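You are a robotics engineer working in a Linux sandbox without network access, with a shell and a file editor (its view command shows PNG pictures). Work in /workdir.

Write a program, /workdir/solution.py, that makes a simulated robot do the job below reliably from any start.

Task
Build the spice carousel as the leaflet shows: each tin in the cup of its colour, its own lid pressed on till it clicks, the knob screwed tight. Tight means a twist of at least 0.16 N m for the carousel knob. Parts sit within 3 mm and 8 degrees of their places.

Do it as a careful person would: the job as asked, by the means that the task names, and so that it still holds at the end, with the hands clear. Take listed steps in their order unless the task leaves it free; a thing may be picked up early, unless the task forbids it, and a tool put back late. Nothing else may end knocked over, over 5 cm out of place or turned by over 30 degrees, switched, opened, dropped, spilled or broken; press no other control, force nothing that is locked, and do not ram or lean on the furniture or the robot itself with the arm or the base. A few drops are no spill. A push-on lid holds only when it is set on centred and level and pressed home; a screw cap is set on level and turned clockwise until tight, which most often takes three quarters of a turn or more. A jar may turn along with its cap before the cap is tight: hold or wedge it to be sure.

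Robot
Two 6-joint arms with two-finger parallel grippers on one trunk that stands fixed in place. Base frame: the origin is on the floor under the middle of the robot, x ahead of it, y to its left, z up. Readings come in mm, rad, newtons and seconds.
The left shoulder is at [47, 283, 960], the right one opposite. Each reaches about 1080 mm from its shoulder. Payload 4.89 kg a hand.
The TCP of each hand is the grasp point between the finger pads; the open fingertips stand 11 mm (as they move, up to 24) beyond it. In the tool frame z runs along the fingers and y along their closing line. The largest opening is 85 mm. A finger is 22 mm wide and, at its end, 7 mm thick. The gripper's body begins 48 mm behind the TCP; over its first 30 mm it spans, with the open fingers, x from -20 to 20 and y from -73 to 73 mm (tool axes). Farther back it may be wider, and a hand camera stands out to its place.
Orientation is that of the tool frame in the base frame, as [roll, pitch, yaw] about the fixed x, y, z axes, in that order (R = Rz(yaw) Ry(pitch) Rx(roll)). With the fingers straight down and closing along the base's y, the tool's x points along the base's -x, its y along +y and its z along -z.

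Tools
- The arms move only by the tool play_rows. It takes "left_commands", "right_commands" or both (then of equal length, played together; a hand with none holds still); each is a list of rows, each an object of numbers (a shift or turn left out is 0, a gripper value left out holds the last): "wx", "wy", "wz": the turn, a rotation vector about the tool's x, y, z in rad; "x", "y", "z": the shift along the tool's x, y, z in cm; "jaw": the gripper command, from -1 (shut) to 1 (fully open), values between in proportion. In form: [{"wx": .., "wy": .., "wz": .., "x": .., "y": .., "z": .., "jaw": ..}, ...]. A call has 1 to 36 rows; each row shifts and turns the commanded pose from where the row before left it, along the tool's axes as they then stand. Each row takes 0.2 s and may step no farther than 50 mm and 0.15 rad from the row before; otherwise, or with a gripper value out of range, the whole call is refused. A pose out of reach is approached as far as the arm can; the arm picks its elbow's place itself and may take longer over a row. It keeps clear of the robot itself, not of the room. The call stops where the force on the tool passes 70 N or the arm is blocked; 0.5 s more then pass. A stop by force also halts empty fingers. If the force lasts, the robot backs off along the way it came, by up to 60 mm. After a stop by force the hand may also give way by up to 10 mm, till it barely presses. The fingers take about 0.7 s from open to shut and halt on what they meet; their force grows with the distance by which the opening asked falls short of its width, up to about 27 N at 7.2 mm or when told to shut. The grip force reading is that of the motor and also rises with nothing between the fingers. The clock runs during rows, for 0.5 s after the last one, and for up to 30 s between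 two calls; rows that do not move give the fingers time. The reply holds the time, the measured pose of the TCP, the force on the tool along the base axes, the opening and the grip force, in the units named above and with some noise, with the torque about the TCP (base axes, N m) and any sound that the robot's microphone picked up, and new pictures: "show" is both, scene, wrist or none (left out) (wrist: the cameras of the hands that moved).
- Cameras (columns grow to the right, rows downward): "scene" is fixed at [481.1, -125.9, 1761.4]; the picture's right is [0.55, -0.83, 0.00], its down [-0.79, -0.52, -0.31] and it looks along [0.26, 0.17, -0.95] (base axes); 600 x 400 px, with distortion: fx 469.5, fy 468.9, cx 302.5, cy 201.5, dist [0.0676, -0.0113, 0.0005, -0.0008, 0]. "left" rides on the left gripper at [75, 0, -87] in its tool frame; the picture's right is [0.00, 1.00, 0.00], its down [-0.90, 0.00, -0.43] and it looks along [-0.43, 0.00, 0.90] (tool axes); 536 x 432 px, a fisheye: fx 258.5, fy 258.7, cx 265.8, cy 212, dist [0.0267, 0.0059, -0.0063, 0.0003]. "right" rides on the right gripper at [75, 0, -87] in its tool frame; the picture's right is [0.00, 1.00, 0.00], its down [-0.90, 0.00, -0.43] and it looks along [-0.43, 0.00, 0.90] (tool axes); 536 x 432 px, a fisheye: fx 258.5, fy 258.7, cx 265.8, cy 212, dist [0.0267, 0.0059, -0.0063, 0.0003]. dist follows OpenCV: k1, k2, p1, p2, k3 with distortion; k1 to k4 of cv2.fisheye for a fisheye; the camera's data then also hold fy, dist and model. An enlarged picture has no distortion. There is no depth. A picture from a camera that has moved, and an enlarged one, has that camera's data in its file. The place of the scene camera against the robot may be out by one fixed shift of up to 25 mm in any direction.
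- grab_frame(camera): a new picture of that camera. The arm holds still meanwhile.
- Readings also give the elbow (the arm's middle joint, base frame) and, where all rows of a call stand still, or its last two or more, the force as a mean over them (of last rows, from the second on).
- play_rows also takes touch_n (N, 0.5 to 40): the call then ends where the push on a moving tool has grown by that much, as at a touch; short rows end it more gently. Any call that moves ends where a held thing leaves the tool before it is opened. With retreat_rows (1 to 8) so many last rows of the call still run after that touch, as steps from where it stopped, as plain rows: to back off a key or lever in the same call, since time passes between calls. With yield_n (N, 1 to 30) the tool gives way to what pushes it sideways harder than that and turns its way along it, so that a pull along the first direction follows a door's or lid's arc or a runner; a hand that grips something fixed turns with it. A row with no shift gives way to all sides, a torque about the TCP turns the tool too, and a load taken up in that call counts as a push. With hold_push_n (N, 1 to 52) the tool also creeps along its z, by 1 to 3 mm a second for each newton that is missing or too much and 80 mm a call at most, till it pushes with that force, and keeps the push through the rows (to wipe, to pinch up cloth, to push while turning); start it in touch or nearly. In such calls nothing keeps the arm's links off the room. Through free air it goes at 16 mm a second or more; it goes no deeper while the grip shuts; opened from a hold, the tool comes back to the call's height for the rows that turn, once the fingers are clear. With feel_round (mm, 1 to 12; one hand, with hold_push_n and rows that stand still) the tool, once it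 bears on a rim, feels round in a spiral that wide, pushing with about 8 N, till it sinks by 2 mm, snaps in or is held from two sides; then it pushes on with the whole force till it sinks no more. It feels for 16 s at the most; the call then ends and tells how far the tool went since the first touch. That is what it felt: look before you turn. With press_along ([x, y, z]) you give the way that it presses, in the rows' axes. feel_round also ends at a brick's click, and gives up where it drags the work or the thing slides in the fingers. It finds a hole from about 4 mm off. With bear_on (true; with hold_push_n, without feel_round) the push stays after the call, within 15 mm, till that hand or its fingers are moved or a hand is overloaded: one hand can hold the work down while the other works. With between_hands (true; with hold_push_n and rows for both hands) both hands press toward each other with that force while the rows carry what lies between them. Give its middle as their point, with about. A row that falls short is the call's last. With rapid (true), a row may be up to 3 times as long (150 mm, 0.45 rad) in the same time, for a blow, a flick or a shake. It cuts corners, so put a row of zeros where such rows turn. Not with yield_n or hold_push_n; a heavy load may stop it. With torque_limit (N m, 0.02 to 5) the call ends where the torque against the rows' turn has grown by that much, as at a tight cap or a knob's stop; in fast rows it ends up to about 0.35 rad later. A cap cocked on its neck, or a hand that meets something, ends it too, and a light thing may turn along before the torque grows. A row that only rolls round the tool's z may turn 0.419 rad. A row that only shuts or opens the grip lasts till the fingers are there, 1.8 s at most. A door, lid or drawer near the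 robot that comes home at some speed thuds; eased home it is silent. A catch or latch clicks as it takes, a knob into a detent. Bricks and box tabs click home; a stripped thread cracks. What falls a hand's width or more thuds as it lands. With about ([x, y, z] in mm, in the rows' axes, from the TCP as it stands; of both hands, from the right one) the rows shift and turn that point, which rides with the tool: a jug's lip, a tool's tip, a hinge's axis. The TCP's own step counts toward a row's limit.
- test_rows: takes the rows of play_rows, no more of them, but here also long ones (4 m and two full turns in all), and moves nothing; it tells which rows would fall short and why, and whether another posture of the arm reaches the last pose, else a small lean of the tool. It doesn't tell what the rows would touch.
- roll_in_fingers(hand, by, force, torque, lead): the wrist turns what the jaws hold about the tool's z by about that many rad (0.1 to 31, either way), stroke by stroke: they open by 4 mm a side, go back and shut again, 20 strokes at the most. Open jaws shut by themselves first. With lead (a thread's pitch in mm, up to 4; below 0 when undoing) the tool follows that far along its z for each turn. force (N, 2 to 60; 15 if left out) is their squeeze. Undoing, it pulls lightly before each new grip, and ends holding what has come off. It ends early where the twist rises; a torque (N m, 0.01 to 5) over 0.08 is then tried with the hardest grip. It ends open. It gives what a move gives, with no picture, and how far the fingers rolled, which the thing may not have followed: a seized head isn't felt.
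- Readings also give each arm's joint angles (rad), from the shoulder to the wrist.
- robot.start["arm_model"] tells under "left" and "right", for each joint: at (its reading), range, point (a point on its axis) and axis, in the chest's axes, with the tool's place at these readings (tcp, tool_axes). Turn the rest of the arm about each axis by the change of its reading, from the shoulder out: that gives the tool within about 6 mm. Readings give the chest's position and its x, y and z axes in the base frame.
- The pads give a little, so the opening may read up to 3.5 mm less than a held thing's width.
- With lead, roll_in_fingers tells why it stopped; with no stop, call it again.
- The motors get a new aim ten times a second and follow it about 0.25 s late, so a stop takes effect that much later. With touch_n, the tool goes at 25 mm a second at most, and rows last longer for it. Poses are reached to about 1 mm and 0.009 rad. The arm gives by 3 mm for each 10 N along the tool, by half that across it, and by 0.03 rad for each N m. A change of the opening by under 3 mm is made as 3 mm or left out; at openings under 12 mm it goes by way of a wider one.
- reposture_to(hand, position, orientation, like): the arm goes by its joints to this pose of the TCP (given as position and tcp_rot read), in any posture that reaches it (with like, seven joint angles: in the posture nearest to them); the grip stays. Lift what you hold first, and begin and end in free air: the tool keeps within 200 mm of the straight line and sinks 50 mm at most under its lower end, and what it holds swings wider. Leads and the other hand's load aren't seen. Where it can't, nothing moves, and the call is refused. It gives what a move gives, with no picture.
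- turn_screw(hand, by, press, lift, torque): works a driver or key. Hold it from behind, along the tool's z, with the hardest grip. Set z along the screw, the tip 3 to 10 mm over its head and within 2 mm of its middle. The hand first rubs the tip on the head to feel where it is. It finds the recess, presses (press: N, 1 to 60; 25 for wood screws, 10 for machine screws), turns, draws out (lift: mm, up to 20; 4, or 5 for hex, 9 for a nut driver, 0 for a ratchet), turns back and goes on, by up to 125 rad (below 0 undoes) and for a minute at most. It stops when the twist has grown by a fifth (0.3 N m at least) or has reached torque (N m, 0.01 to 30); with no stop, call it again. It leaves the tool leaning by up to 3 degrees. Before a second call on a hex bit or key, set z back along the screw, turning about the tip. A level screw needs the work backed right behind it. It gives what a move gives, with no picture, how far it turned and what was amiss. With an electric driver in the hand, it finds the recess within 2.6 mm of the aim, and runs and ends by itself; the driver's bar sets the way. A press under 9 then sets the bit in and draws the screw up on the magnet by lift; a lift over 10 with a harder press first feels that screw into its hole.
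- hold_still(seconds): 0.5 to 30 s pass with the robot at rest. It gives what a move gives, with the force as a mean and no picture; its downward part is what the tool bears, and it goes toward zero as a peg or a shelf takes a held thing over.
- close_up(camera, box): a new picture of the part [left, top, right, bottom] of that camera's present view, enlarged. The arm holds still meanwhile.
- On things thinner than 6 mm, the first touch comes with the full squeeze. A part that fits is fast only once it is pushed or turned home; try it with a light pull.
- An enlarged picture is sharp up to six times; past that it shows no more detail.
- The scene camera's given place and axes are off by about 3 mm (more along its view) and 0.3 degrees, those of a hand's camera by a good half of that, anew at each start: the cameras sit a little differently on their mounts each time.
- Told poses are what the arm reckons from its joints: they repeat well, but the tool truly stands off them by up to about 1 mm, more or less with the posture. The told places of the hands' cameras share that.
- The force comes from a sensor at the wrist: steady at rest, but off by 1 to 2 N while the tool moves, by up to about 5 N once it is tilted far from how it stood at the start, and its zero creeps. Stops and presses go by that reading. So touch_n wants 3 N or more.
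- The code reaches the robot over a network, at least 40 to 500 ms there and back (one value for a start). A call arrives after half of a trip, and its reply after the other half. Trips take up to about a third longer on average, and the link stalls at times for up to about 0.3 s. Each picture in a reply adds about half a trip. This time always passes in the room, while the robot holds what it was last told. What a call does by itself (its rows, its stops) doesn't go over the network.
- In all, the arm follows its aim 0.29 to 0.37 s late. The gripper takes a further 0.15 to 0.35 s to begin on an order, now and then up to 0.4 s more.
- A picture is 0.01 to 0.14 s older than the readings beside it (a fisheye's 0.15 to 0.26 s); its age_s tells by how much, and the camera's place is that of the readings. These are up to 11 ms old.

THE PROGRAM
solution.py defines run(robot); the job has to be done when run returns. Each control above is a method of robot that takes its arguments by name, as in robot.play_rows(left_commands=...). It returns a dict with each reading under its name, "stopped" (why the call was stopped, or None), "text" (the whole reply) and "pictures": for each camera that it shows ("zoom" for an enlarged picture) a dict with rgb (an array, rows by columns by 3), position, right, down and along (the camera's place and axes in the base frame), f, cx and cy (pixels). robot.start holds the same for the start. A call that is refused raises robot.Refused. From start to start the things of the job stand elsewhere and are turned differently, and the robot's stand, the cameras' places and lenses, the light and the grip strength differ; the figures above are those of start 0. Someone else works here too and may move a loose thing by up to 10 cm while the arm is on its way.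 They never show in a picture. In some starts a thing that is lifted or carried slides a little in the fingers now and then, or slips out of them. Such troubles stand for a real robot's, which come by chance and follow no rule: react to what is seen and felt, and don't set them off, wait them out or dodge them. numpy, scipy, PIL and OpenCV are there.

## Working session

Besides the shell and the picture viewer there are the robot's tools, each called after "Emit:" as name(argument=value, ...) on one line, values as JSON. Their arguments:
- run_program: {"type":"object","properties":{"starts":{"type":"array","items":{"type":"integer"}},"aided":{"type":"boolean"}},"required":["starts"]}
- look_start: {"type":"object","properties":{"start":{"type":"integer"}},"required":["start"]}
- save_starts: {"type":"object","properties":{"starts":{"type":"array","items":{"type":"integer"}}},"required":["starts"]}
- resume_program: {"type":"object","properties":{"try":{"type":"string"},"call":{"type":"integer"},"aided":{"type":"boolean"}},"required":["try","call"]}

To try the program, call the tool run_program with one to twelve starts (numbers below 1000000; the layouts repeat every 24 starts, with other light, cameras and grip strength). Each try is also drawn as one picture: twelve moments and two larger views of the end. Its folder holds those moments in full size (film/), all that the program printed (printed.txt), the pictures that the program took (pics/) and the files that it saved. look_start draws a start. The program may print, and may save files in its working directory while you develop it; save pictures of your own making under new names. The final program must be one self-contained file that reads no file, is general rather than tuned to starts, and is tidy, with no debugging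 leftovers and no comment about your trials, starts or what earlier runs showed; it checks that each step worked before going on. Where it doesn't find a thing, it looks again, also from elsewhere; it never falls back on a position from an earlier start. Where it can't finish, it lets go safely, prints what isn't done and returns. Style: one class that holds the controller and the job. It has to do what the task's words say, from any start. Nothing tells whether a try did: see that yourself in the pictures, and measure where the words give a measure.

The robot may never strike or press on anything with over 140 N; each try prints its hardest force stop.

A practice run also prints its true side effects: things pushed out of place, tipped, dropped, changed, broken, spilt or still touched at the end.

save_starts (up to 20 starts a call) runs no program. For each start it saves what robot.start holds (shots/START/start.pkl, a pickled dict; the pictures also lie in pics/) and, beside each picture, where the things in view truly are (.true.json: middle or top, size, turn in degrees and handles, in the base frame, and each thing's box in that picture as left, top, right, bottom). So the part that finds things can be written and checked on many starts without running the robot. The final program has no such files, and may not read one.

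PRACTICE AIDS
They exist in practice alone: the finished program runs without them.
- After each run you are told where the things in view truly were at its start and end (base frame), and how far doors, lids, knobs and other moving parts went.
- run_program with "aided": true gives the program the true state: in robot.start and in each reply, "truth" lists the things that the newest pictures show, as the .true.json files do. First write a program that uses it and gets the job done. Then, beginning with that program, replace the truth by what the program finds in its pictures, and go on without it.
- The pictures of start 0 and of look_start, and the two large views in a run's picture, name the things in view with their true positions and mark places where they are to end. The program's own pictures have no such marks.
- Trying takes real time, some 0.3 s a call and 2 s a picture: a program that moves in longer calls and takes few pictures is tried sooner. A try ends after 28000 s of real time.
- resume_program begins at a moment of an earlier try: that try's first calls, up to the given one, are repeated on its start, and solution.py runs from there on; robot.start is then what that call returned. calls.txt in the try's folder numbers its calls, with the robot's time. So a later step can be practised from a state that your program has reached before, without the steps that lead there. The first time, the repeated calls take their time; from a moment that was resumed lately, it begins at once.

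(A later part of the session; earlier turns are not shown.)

Emit:
run_program(starts=[72,73,74,75,76,77,78,81], aided=true)

```text
start 72: the program ran to its end; ended at 1608 s after 680 calls; force stops 0; side effects: carousel thyme lid on the floor; picture: runs/023_start72/film.png
truly, at the start (base frame, mm): carousel foot middle [836.0, 13.0, 816.0], turned -63.0 degrees; thrust washer middle [767.0, -80.0, 744.0], turned 124.0 degrees; spacer tube middle [587.0, -71.0, 765.0], turned -125.0 degrees; herb deck middle [864.0, -204.0, 755.0], turned -139.0 degrees; thyme tin middle [782.0, 363.0, 764.0], turned -147.0 degrees; sage tin middle [625.0, 6.0, 766.0], turned -45.0 degrees; basil tin middle [681.0, -73.0, 766.0], turned -126.0 degrees; spice deck middle [867.0, 239.0, 755.0], turned -70.0 degrees; chili tin middle [721.0, 154.0, 764.0], turned 87.0 degrees; annatto tin middle [676.0, 403.0, 764.0], turned 84.0 degrees; mustard tin middle [697.0, -203.0, 766.0], turned 144.0 degrees; green tin lid middle [645.0, 126.0, 746.0], turned -141.0 degrees; red tin lid middle [654.0, 289.0, 746.0], turned -61.0 degrees; orange tin lid middle [585.0, 172.0, 746.0], turned -133.0 degrees; carousel knob middle [628.0, -140.0, 754.0], turned -107.0 degrees; thumb nut middle [665.0, 490.0, 751.0], turned -91.0 degrees
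truly, at the end (base frame, mm): carousel foot middle [774.0, 31.0, 816.0], turned -62.0 degrees; thrust washer middle [775.0, 31.0, 762.0], turned 54.0 degrees; spacer tube middle [587.0, -71.0, 765.0], turned -125.0 degrees; herb deck middle [775.0, 30.0, 782.0], turned -111.0 degrees; thyme tin middle [736.0, 46.0, 797.0], turned 26.0 degrees; sage tin middle [781.0, -10.0, 799.0], turned -43.0 degrees; basil tin middle [808.0, 57.0, 799.0], turned -26.0 degrees; spice deck middle [867.0, 239.0, 755.0], turned -70.0 degrees; chili tin middle [720.0, 159.0, 764.0], turned 84.0 degrees; annatto tin middle [676.0, 403.0, 764.0], turned 84.0 degrees; mustard tin middle [697.0, -203.0, 766.0], turned 144.0 degrees; green tin lid middle [367.0, 21.0, 6.0], turned -56.0 degrees; red tin lid middle [654.0, 289.0, 746.0], turned -61.0 degrees; orange tin lid middle [579.0, 178.0, 746.0], turned -143.0 degrees; carousel knob middle [628.0, -140.0, 754.0], turned -107.0 degrees; thumb nut middle [665.0, 490.0, 751.0], turned -91.0 degrees
Not fitted: green lid, spacer, spice deck, red tin, orange tin, yellow tin, red lid, orange lid, knob.

start 73: the program ran to its end; ended at 1348 s after 474 calls; force stops 0; side effects: carousel basil on the floor; picture: runs/023_start73/film.png
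truly, at the start (base frame, mm): carousel foot middle [903.0, 10.0, 816.0], turned -91.0 degrees; thrust washer middle [722.0, -106.0, 744.0], turned -96.0 degrees; spacer tube middle [685.0, -172.0, 765.0], turned 61.0 degrees; herb deck middle [940.0, -206.0, 755.0], turned 46.0 degrees; thyme tin middle [863.0, 366.0, 764.0], turned 17.0 degrees; sage tin middle [769.0, -202.0, 766.0], turned 122.0 degrees; basil tin middle [685.0, 46.0, 766.0], turned 132.0 degrees; spice deck middle [936.0, 227.0, 755.0], turned -76.0 degrees; chili tin middle [740.0, 130.0, 764.0], turned -134.0 degrees; annatto tin middle [809.0, 308.0, 764.0], turned 95.0 degrees; mustard tin middle [655.0, -234.0, 766.0], turned 164.0 degrees; green tin lid middle [731.0, 274.0, 746.0], turned 33.0 degrees; red tin lid middle [775.0, 404.0, 746.0], turned -97.0 degrees; orange tin lid middle [674.0, 221.0, 746.0], turned -180.0 degrees; carousel knob middle [790.0, -106.0, 754.0], turned 145.0 degrees
truly, at the end (base frame, mm): carousel foot middle [793.0, 15.0, 816.0], turned -92.0 degrees; thrust washer middle [793.0, 15.0, 762.0], turned -72.0 degrees; spacer tube middle [685.0, -172.0, 765.0], turned 61.0 degrees; herb deck middle [793.0, 15.0, 782.0], turned 78.0 degrees; thyme tin middle [863.0, 366.0, 764.0], turned 17.0 degrees; sage tin middle [769.0, -202.0, 766.0], turned 122.0 degrees; basil tin middle [724.0, 80.0, 23.0], turned 106.0 degrees; spice deck middle [936.0, 227.0, 755.0], turned -76.0 degrees; chili tin middle [740.0, 130.0, 764.0], turned -134.0 degrees; annatto tin middle [809.0, 308.0, 764.0], turned 95.0 degrees; mustard tin middle [655.0, -234.0, 766.0], turned 164.0 degrees; green tin lid middle [731.0, 274.0, 746.0], turned 33.0 degrees; red tin lid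 middle [775.0, 404.0, 746.0], turned -97.0 degrees; orange tin lid middle [674.0, 221.0, 746.0], turned -180.0 degrees; carousel knob middle [790.0, -106.0, 754.0], turned 145.0 degrees; thumb nut middle [736.0, 490.0, 751.0], turned -91.0 degrees
Not fitted: purple tin, green tin, teal tin, green lid, spacer, spice deck, red tin, orange tin, yellow tin, red lid, orange lid, knob.

start 74: the program ran to its end; ended at 1832 s after 776 calls; force stops 0; side effects: carousel sage was dropped, not set down; carousel mustard was dropped, not set down; carousel annatto was dropped, not set down; picture: runs/023_start74/film.png
truly, at the start (base frame, mm): carousel foot middle [894.0, 103.0, 816.0], turned -77.0 degrees; thrust washer middle [716.0, -48.0, 744.0], turned -48.0 degrees; spacer tube middle [691.0, -111.0, 765.0], turned 172.0 degrees; herb deck middle [930.0, -113.0, 755.0], turned -76.0 degrees; thyme tin middle [769.0, 432.0, 764.0], turned -94.0 degrees; sage tin middle [795.0, -186.0, 766.0], turned -63.0 degrees; basil tin middle [828.0, -12.0, 766.0], turned 139.0 degrees; spice deck middle [936.0, 297.0, 755.0], turned -76.0 degrees; chili tin middle [694.0, 161.0, 764.0], turned 41.0 degrees; annatto tin middle [838.0, 390.0, 764.0], turned -42.0 degrees; mustard tin middle [793.0, -92.0, 766.0], turned -91.0 degrees; green tin lid middle [775.0, 234.0, 746.0], turned 123.0 degrees; red tin lid middle [681.0, 511.0, 746.0], turned 48.0 degrees; orange tin lid middle [721.0, 41.0, 746.0], turned -17.0 degrees; carousel knob middle [706.0, -175.0, 754.0], turned 36.0 degrees; thumb nut middle [736.0, 560.0, 751.0], turned -91.0 degrees
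truly, at the end (base frame, mm): carousel foot middle [794.0, 110.0, 816.0], turned -77.0 degrees; thrust washer middle [795.0, 110.0, 762.0], turned -16.0 degrees; spacer tube middle [794.0, 110.0, 822.0], turned 170.0 degrees; herb deck middle [795.0, 109.0, 782.0], turned -83.0 degrees; thyme tin middle [754.0, 104.0, 797.0], turned -104.0 degrees; sage tin middle [820.0, 75.0, 799.0], turned -114.0 degrees; basil tin middle [811.0, 149.0, 799.0], turned 155.0 degrees; spice deck middle [795.0, 110.0, 862.0], turned -86.0 degrees; chili tin middle [776.0, 71.0, 876.0], turned 36.0 degrees; annatto tin middle [837.0, 111.0, 877.0], turned 121.0 degrees; mustard tin middle [835.0, -64.0, 766.0], turned -47.0 degrees; green tin lid middle [754.0, 104.0, 819.0], turned 123.0 degrees; red tin lid middle [681.0, 511.0, 746.0], turned 48.0 degrees; orange tin lid middle [721.0, 41.0, 746.0], turned -17.0 degrees; carousel knob middle [706.0, -175.0, 754.0], turned 36.0 degrees; thumb nut middle [736.0, 560.0, 751.0], turned -91.0 degrees
Not fitted: yellow tin, red lid, orange lid, knob.

start 75: the program ran to its end; ended at 1101 s after 463 calls; force stops 0; side effects: carousel washer on the floor; picture: runs/023_start75/film.png
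truly, at the start (base frame, mm): carousel foot middle [903.0, 93.0, 816.0], turned -91.0 degrees; thrust washer middle [718.0, -51.0, 744.0], turned -44.0 degrees; spacer tube middle [694.0, -94.0, 765.0], turned -139.0 degrees; herb deck middle [930.0, -113.0, 755.0], turned -76.0 degrees; thyme tin middle [703.0, 221.0, 764.0], turned -63.0 degrees; sage tin middle [770.0, -180.0, 766.0], turned -99.0 degrees; basil tin middle [777.0, 17.0, 766.0], turned 13.0 degrees; spice deck middle [917.0, 307.0, 755.0], turned -61.0 degrees; chili tin middle [716.0, 61.0, 764.0], turned -35.0 degrees; annatto tin middle [750.0, 342.0, 764.0], turned 37.0 degrees; mustard tin middle [799.0, -87.0, 766.0], turned -76.0 degrees; green tin lid middle [670.0, 140.0, 746.0], turned 89.0 degrees; red tin lid middle [698.0, 434.0, 746.0], turned -41.0 degrees; orange tin lid middle [796.0, 243.0, 746.0], turned -130.0 degrees; carousel knob middle [697.0, -154.0, 754.0], turned 47.0 degrees; thumb nut middle [735.0, 561.0, 751.0], turned -91.0 degrees
truly, at the end (base frame, mm): carousel foot middle [787.0, 132.0, 816.0], turned -91.0 degrees; thrust washer middle [600.0, -2237.0, 16.0], turned 93.0 degrees; spacer tube middle [694.0, -94.0, 765.0], turned -139.0 degrees; herb deck middle [930.0, -113.0, 755.0], turned -76.0 degrees; thyme tin middle [687.0, 242.0, 764.0], turned -59.0 degrees; sage tin middle [770.0, -180.0, 766.0], turned -99.0 degrees; basil tin middle [777.0, 17.0, 766.0], turned 13.0 degrees; spice deck middle [917.0, 307.0, 755.0], turned -61.0 degrees; chili tin middle [716.0, 61.0, 764.0], turned -35.0 degrees; annatto tin middle [750.0, 342.0, 764.0], turned 37.0 degrees; mustard tin middle [799.0, -87.0, 766.0], turned -76.0 degrees; green tin lid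 middle [670.0, 140.0, 746.0], turned 89.0 degrees; red tin lid middle [698.0, 434.0, 746.0], turned -41.0 degrees; orange tin lid middle [796.0, 243.0, 746.0], turned -130.0 degrees; carousel knob middle [697.0, -154.0, 754.0], turned 47.0 degrees; thumb nut middle [735.0, 561.0, 751.0], turned -91.0 degrees
Not fitted: washer, herb deck, purple tin, green tin, teal tin, green lid, spacer, spice deck, red tin, orange tin, yellow tin, red lid, orange lid, knob.

start 76: the program ran to its end; ended at 1917 s after 810 calls; force stops 0; side effects: none; picture: runs/023_start76/film.png
truly, at the start (base frame, mm): carousel foot middle [848.0, -13.0, 816.0], turned -93.0 degrees; thrust washer middle [743.0, -92.0, 744.0], turned -33.0 degrees; spacer tube middle [719.0, 14.0, 765.0], turned -75.0 degrees; herb deck middle [895.0, -219.0, 755.0], turned -76.0 degrees; thyme tin middle [699.0, 226.0, 764.0], turned -3.0 degrees; sage tin middle [793.0, -330.0, 766.0], turned 18.0 degrees; basil tin middle [679.0, -27.0, 766.0], turned -124.0 degrees; spice deck middle [898.0, 184.0, 755.0], turned -60.0 degrees; chili tin middle [770.0, -154.0, 764.0], turned 45.0 degrees; annatto tin middle [836.0, 329.0, 764.0], turned 142.0 degrees; mustard tin middle [715.0, -251.0, 766.0], turned -97.0 degrees; green tin lid middle [624.0, 39.0, 746.0], turned 176.0 degrees; red tin lid middle [706.0, 92.0, 746.0], turned -125.0 degrees; orange tin lid middle [656.0, 150.0, 746.0], turned -48.0 degrees; carousel knob middle [635.0, -294.0, 754.0], turned -121.0 degrees; thumb nut middle [700.0, 454.0, 751.0], turned -91.0 degrees
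truly, at the end (base frame, mm): carousel foot middle [804.0, 32.0, 816.0], turned -94.0 degrees; thrust washer middle [804.0, 32.0, 762.0], turned -5.0 degrees; spacer tube middle [804.0, 32.0, 822.0], turned -53.0 degrees; herb deck middle [804.0, 33.0, 782.0], turned -34.0 degrees; thyme tin middle [782.0, -2.0, 797.0], turned -21.0 degrees; sage tin middle [846.0, 30.0, 799.0], turned 80.0 degrees; basil tin middle [785.0, 71.0, 799.0], turned -133.0 degrees; spice deck middle [803.0, 32.0, 862.0], turned -34.0 degrees; chili tin middle [822.0, -5.0, 877.0], turned 45.0 degrees; annatto tin middle [828.0, 67.0, 877.0], turned 145.0 degrees; mustard tin middle [762.0, 35.0, 879.0], turned -95.0 degrees; green tin lid middle [782.0, -2.0, 819.0], turned -161.0 degrees; red tin lid middle [802.0, -44.0, 764.0], turned 121.0 degrees; orange tin lid middle [656.0, 150.0, 746.0], turned -48.0 degrees; carousel knob middle [635.0, -294.0, 754.0], turned -121.0 degrees; thumb nut middle [700.0, 454.0, 751.0], turned -91.0 degrees
Not fitted: red lid, orange lid, knob.

start 77: the program ran to its end; ended at 1289 s after 510 calls; force stops 0; side effects: none; picture: runs/023_start77/film.png
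truly, at the start (base frame, mm): carousel foot middle [928.0, -31.0, 816.0], turned -95.0 degrees; thrust washer middle [790.0, 15.0, 744.0], turned -160.0 degrees; spacer tube middle [737.0, -307.0, 765.0], turned -19.0 degrees; herb deck middle [943.0, -256.0, 755.0], turned 131.0 degrees; thyme tin middle [819.0, 193.0, 764.0], turned -83.0 degrees; sage tin middle [824.0, -311.0, 766.0], turned -113.0 degrees; basil tin middle [758.0, -66.0, 766.0], turned 84.0 degrees; spice deck middle [972.0, 191.0, 755.0], turned -76.0 degrees; chili tin middle [714.0, -152.0, 764.0], turned -90.0 degrees; annatto tin middle [917.0, 344.0, 764.0], turned 49.0 degrees; mustard tin middle [859.0, -156.0, 766.0], turned -31.0 degrees; green tin lid middle [848.0, 96.0, 746.0], turned 44.0 degrees; red tin lid middle [748.0, 260.0, 746.0], turned -91.0 degrees; orange tin lid middle [797.0, 361.0, 746.0], turned -174.0 degrees; carousel knob middle [767.0, -247.0, 754.0], turned 154.0 degrees; thumb nut middle [771.0, 454.0, 751.0], turned -91.0 degrees
truly, at the end (base frame, mm): carousel foot middle [762.0, 39.0, 816.0], turned -95.0 degrees; thrust washer middle [762.0, 38.0, 762.0], turned -155.0 degrees; spacer tube middle [737.0, -307.0, 765.0], turned -19.0 degrees; herb deck middle [762.0, 38.0, 782.0], turned 144.0 degrees; thyme tin middle [789.0, 62.0, 804.0], turned -84.0 degrees; sage tin middle [824.0, -311.0, 766.0], turned -113.0 degrees; basil tin middle [779.0, 0.0, 799.0], turned 28.0 degrees; spice deck middle [972.0, 191.0, 755.0], turned -76.0 degrees; chili tin middle [714.0, -152.0, 764.0], turned -90.0 degrees; annatto tin middle [917.0, 344.0, 764.0], turned 49.0 degrees; mustard tin middle [860.0, -150.0, 766.0], turned -30.0 degrees; green tin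 lid middle [848.0, 96.0, 746.0], turned 44.0 degrees; red tin lid middle [748.0, 260.0, 746.0], turned -91.0 degrees; orange tin lid middle [797.0, 361.0, 746.0], turned -174.0 degrees; carousel knob middle [767.0, -247.0, 754.0], turned 154.0 degrees; thumb nut middle [771.0, 454.0, 751.0], turned -91.0 degrees
Not fitted: green tin, teal tin, green lid, spacer, spice deck, red tin, orange tin, yellow tin, red lid, orange lid, knob.

start 78: the program ran to its end; ended at 1206 s after 442 calls; force stops 0; side effects: none; picture: runs/023_start78/film.png
truly, at the start (base frame, mm): carousel foot middle [880.0, -50.0, 816.0], turned -136.0 degrees; thrust washer middle [738.0, -120.0, 744.0], turned 104.0 degrees; spacer tube middle [781.0, -287.0, 765.0], turned -135.0 degrees; herb deck middle [1001.0, -183.0, 755.0], turned -76.0 degrees; thyme tin middle [899.0, 190.0, 764.0], turned 115.0 degrees; sage tin middle [861.0, -252.0, 766.0], turned 99.0 degrees; basil tin middle [832.0, 129.0, 766.0], turned -143.0 degrees; spice deck middle [1024.0, 260.0, 755.0], turned -127.0 degrees; chili tin middle [739.0, 127.0, 764.0], turned -148.0 degrees; annatto tin middle [860.0, 273.0, 764.0], turned 118.0 degrees; mustard tin middle [803.0, -163.0, 766.0], turned 138.0 degrees; green tin lid middle [785.0, 62.0, 746.0], turned -146.0 degrees; red tin lid middle [782.0, 340.0, 746.0], turned 112.0 degrees; orange tin lid middle [799.0, 209.0, 746.0], turned -66.0 degrees; carousel knob middle [736.0, -242.0, 754.0], turned -122.0 degrees; thumb nut middle [806.0, 490.0, 751.0], turned -91.0 degrees
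truly, at the end (base frame, mm): carousel foot middle [793.0, -38.0, 816.0], turned -137.0 degrees; thrust washer middle [793.0, -37.0, 762.0], turned 122.0 degrees; spacer tube middle [781.0, -287.0, 765.0], turned -135.0 degrees; herb deck middle [794.0, -38.0, 782.0], turned -55.0 degrees; thyme tin middle [760.0, -62.0, 797.0], turned 115.0 degrees; sage tin middle [917.0, -172.0, 763.0], turned 85.0 degrees; basil tin middle [790.0, 4.0, 799.0], turned -140.0 degrees; spice deck middle [1024.0, 260.0, 755.0], turned -127.0 degrees; chili tin middle [739.0, 127.0, 764.0], turned -148.0 degrees; annatto tin middle [860.0, 273.0, 764.0], turned 118.0 degrees; mustard tin middle [802.0, -164.0, 766.0], turned 137.0 degrees; green tin lid middle [785.0, 62.0, 746.0], turned -146.0 degrees; red tin lid middle [782.0, 340.0, 746.0], turned 112.0 degrees; orange tin lid middle [799.0, 209.0, 746.0], turned -66.0 degrees; carousel knob middle [736.0, -242.0, 754.0], turned -122.0 degrees; thumb nut middle [806.0, 490.0, 751.0], turned -91.0 degrees
Not fitted: teal tin, green lid, spacer, spice deck, red tin, orange tin, yellow tin, red lid, orange lid, knob.

start 81: the program ran to its end; ended at 1148 s after 405 calls; force stops 0; side effects: none; picture: runs/023_start81/film.png
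truly, at the start (base frame, mm): carousel foot middle [813.0, 106.0, 816.0], turned -93.0 degrees; thrust washer middle [670.0, 76.0, 744.0], turned -106.0 degrees; spacer tube middle [681.0, -139.0, 765.0], turned -36.0 degrees; herb deck middle [859.0, -113.0, 755.0], turned -76.0 degrees; thyme tin middle [730.0, 389.0, 764.0], turned 95.0 degrees; sage tin middle [739.0, -202.0, 766.0], turned 10.0 degrees; basil tin middle [603.0, -149.0, 766.0], turned 141.0 degrees; spice deck middle [861.0, 300.0, 755.0], turned -69.0 degrees; chili tin middle [694.0, 185.0, 764.0], turned -113.0 degrees; annatto tin middle [644.0, 249.0, 764.0], turned 75.0 degrees; mustard tin middle [700.0, -26.0, 766.0], turned 174.0 degrees; green tin lid middle [610.0, 115.0, 746.0], turned 149.0 degrees; red tin lid middle [632.0, 429.0, 746.0], turned 53.0 degrees; orange tin lid middle [611.0, 350.0, 746.0], turned -137.0 degrees; carousel knob middle [639.0, -92.0, 754.0], turned -39.0 degrees; thumb nut middle [665.0, 560.0, 751.0], turned -91.0 degrees
truly, at the end (base frame, mm): carousel foot middle [780.0, 56.0, 816.0], turned -95.0 degrees; thrust washer middle [779.0, 56.0, 762.0], turned -67.0 degrees; spacer tube middle [681.0, -139.0, 765.0], turned -36.0 degrees; herb deck middle [780.0, 56.0, 782.0], turned -33.0 degrees; thyme tin middle [730.0, 389.0, 764.0], turned 95.0 degrees; sage tin middle [739.0, -202.0, 766.0], turned 10.0 degrees; basil tin middle [681.0, -184.0, 763.0], turned 77.0 degrees; spice deck middle [861.0, 300.0, 755.0], turned -69.0 degrees; chili tin middle [694.0, 185.0, 764.0], turned -113.0 degrees; annatto tin middle [644.0, 249.0, 764.0], turned 75.0 degrees; mustard tin middle [700.0, -26.0, 766.0], turned 174.0 degrees; green tin lid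 middle [610.0, 115.0, 746.0], turned 149.0 degrees; red tin lid middle [632.0, 429.0, 746.0], turned 53.0 degrees; orange tin lid middle [611.0, 350.0, 746.0], turned -137.0 degrees; carousel knob middle [639.0, -92.0, 754.0], turned -39.0 degrees; thumb nut middle [665.0, 560.0, 751.0], turned -91.0 degrees
Not fitted: purple tin, green tin, teal tin, green lid, spacer, spice deck, red tin, orange tin, yellow tin, red lid, orange lid, knob.
```

```bash
cd /workdir; ls; wc -l src/*.py; ls runs | tail -20; cat build.sh
```

```text
__pycache__
build.sh
dev
mont.py
pics
runs
shots
solution.py
src
start0
   91 src/a_head.py
  379 src/b_core.py
  352 src/c_find.py
  249 src/d_plan.py
  153 src/e_handle.py
  226 src/f_job.py
    4 src/z_run.py
 1454 total
021_start48
021_start49
021_start50
021_start56
022_start51
022_start52
022_start53
022_start54
022_start55
022_start57
022_start58
022_start59
023_start72
023_start73
023_start74
023_start75
023_start76
023_start77
023_start78
023_start81
#!/bin/sh
cd /workdir; if [ -n "$1" ]; then cat src/[a-f]_*.py dev/hook.py "$@" > solution.py; else cat src/*.py > solution.py; fi; python3 -m py_compile solution.py
```

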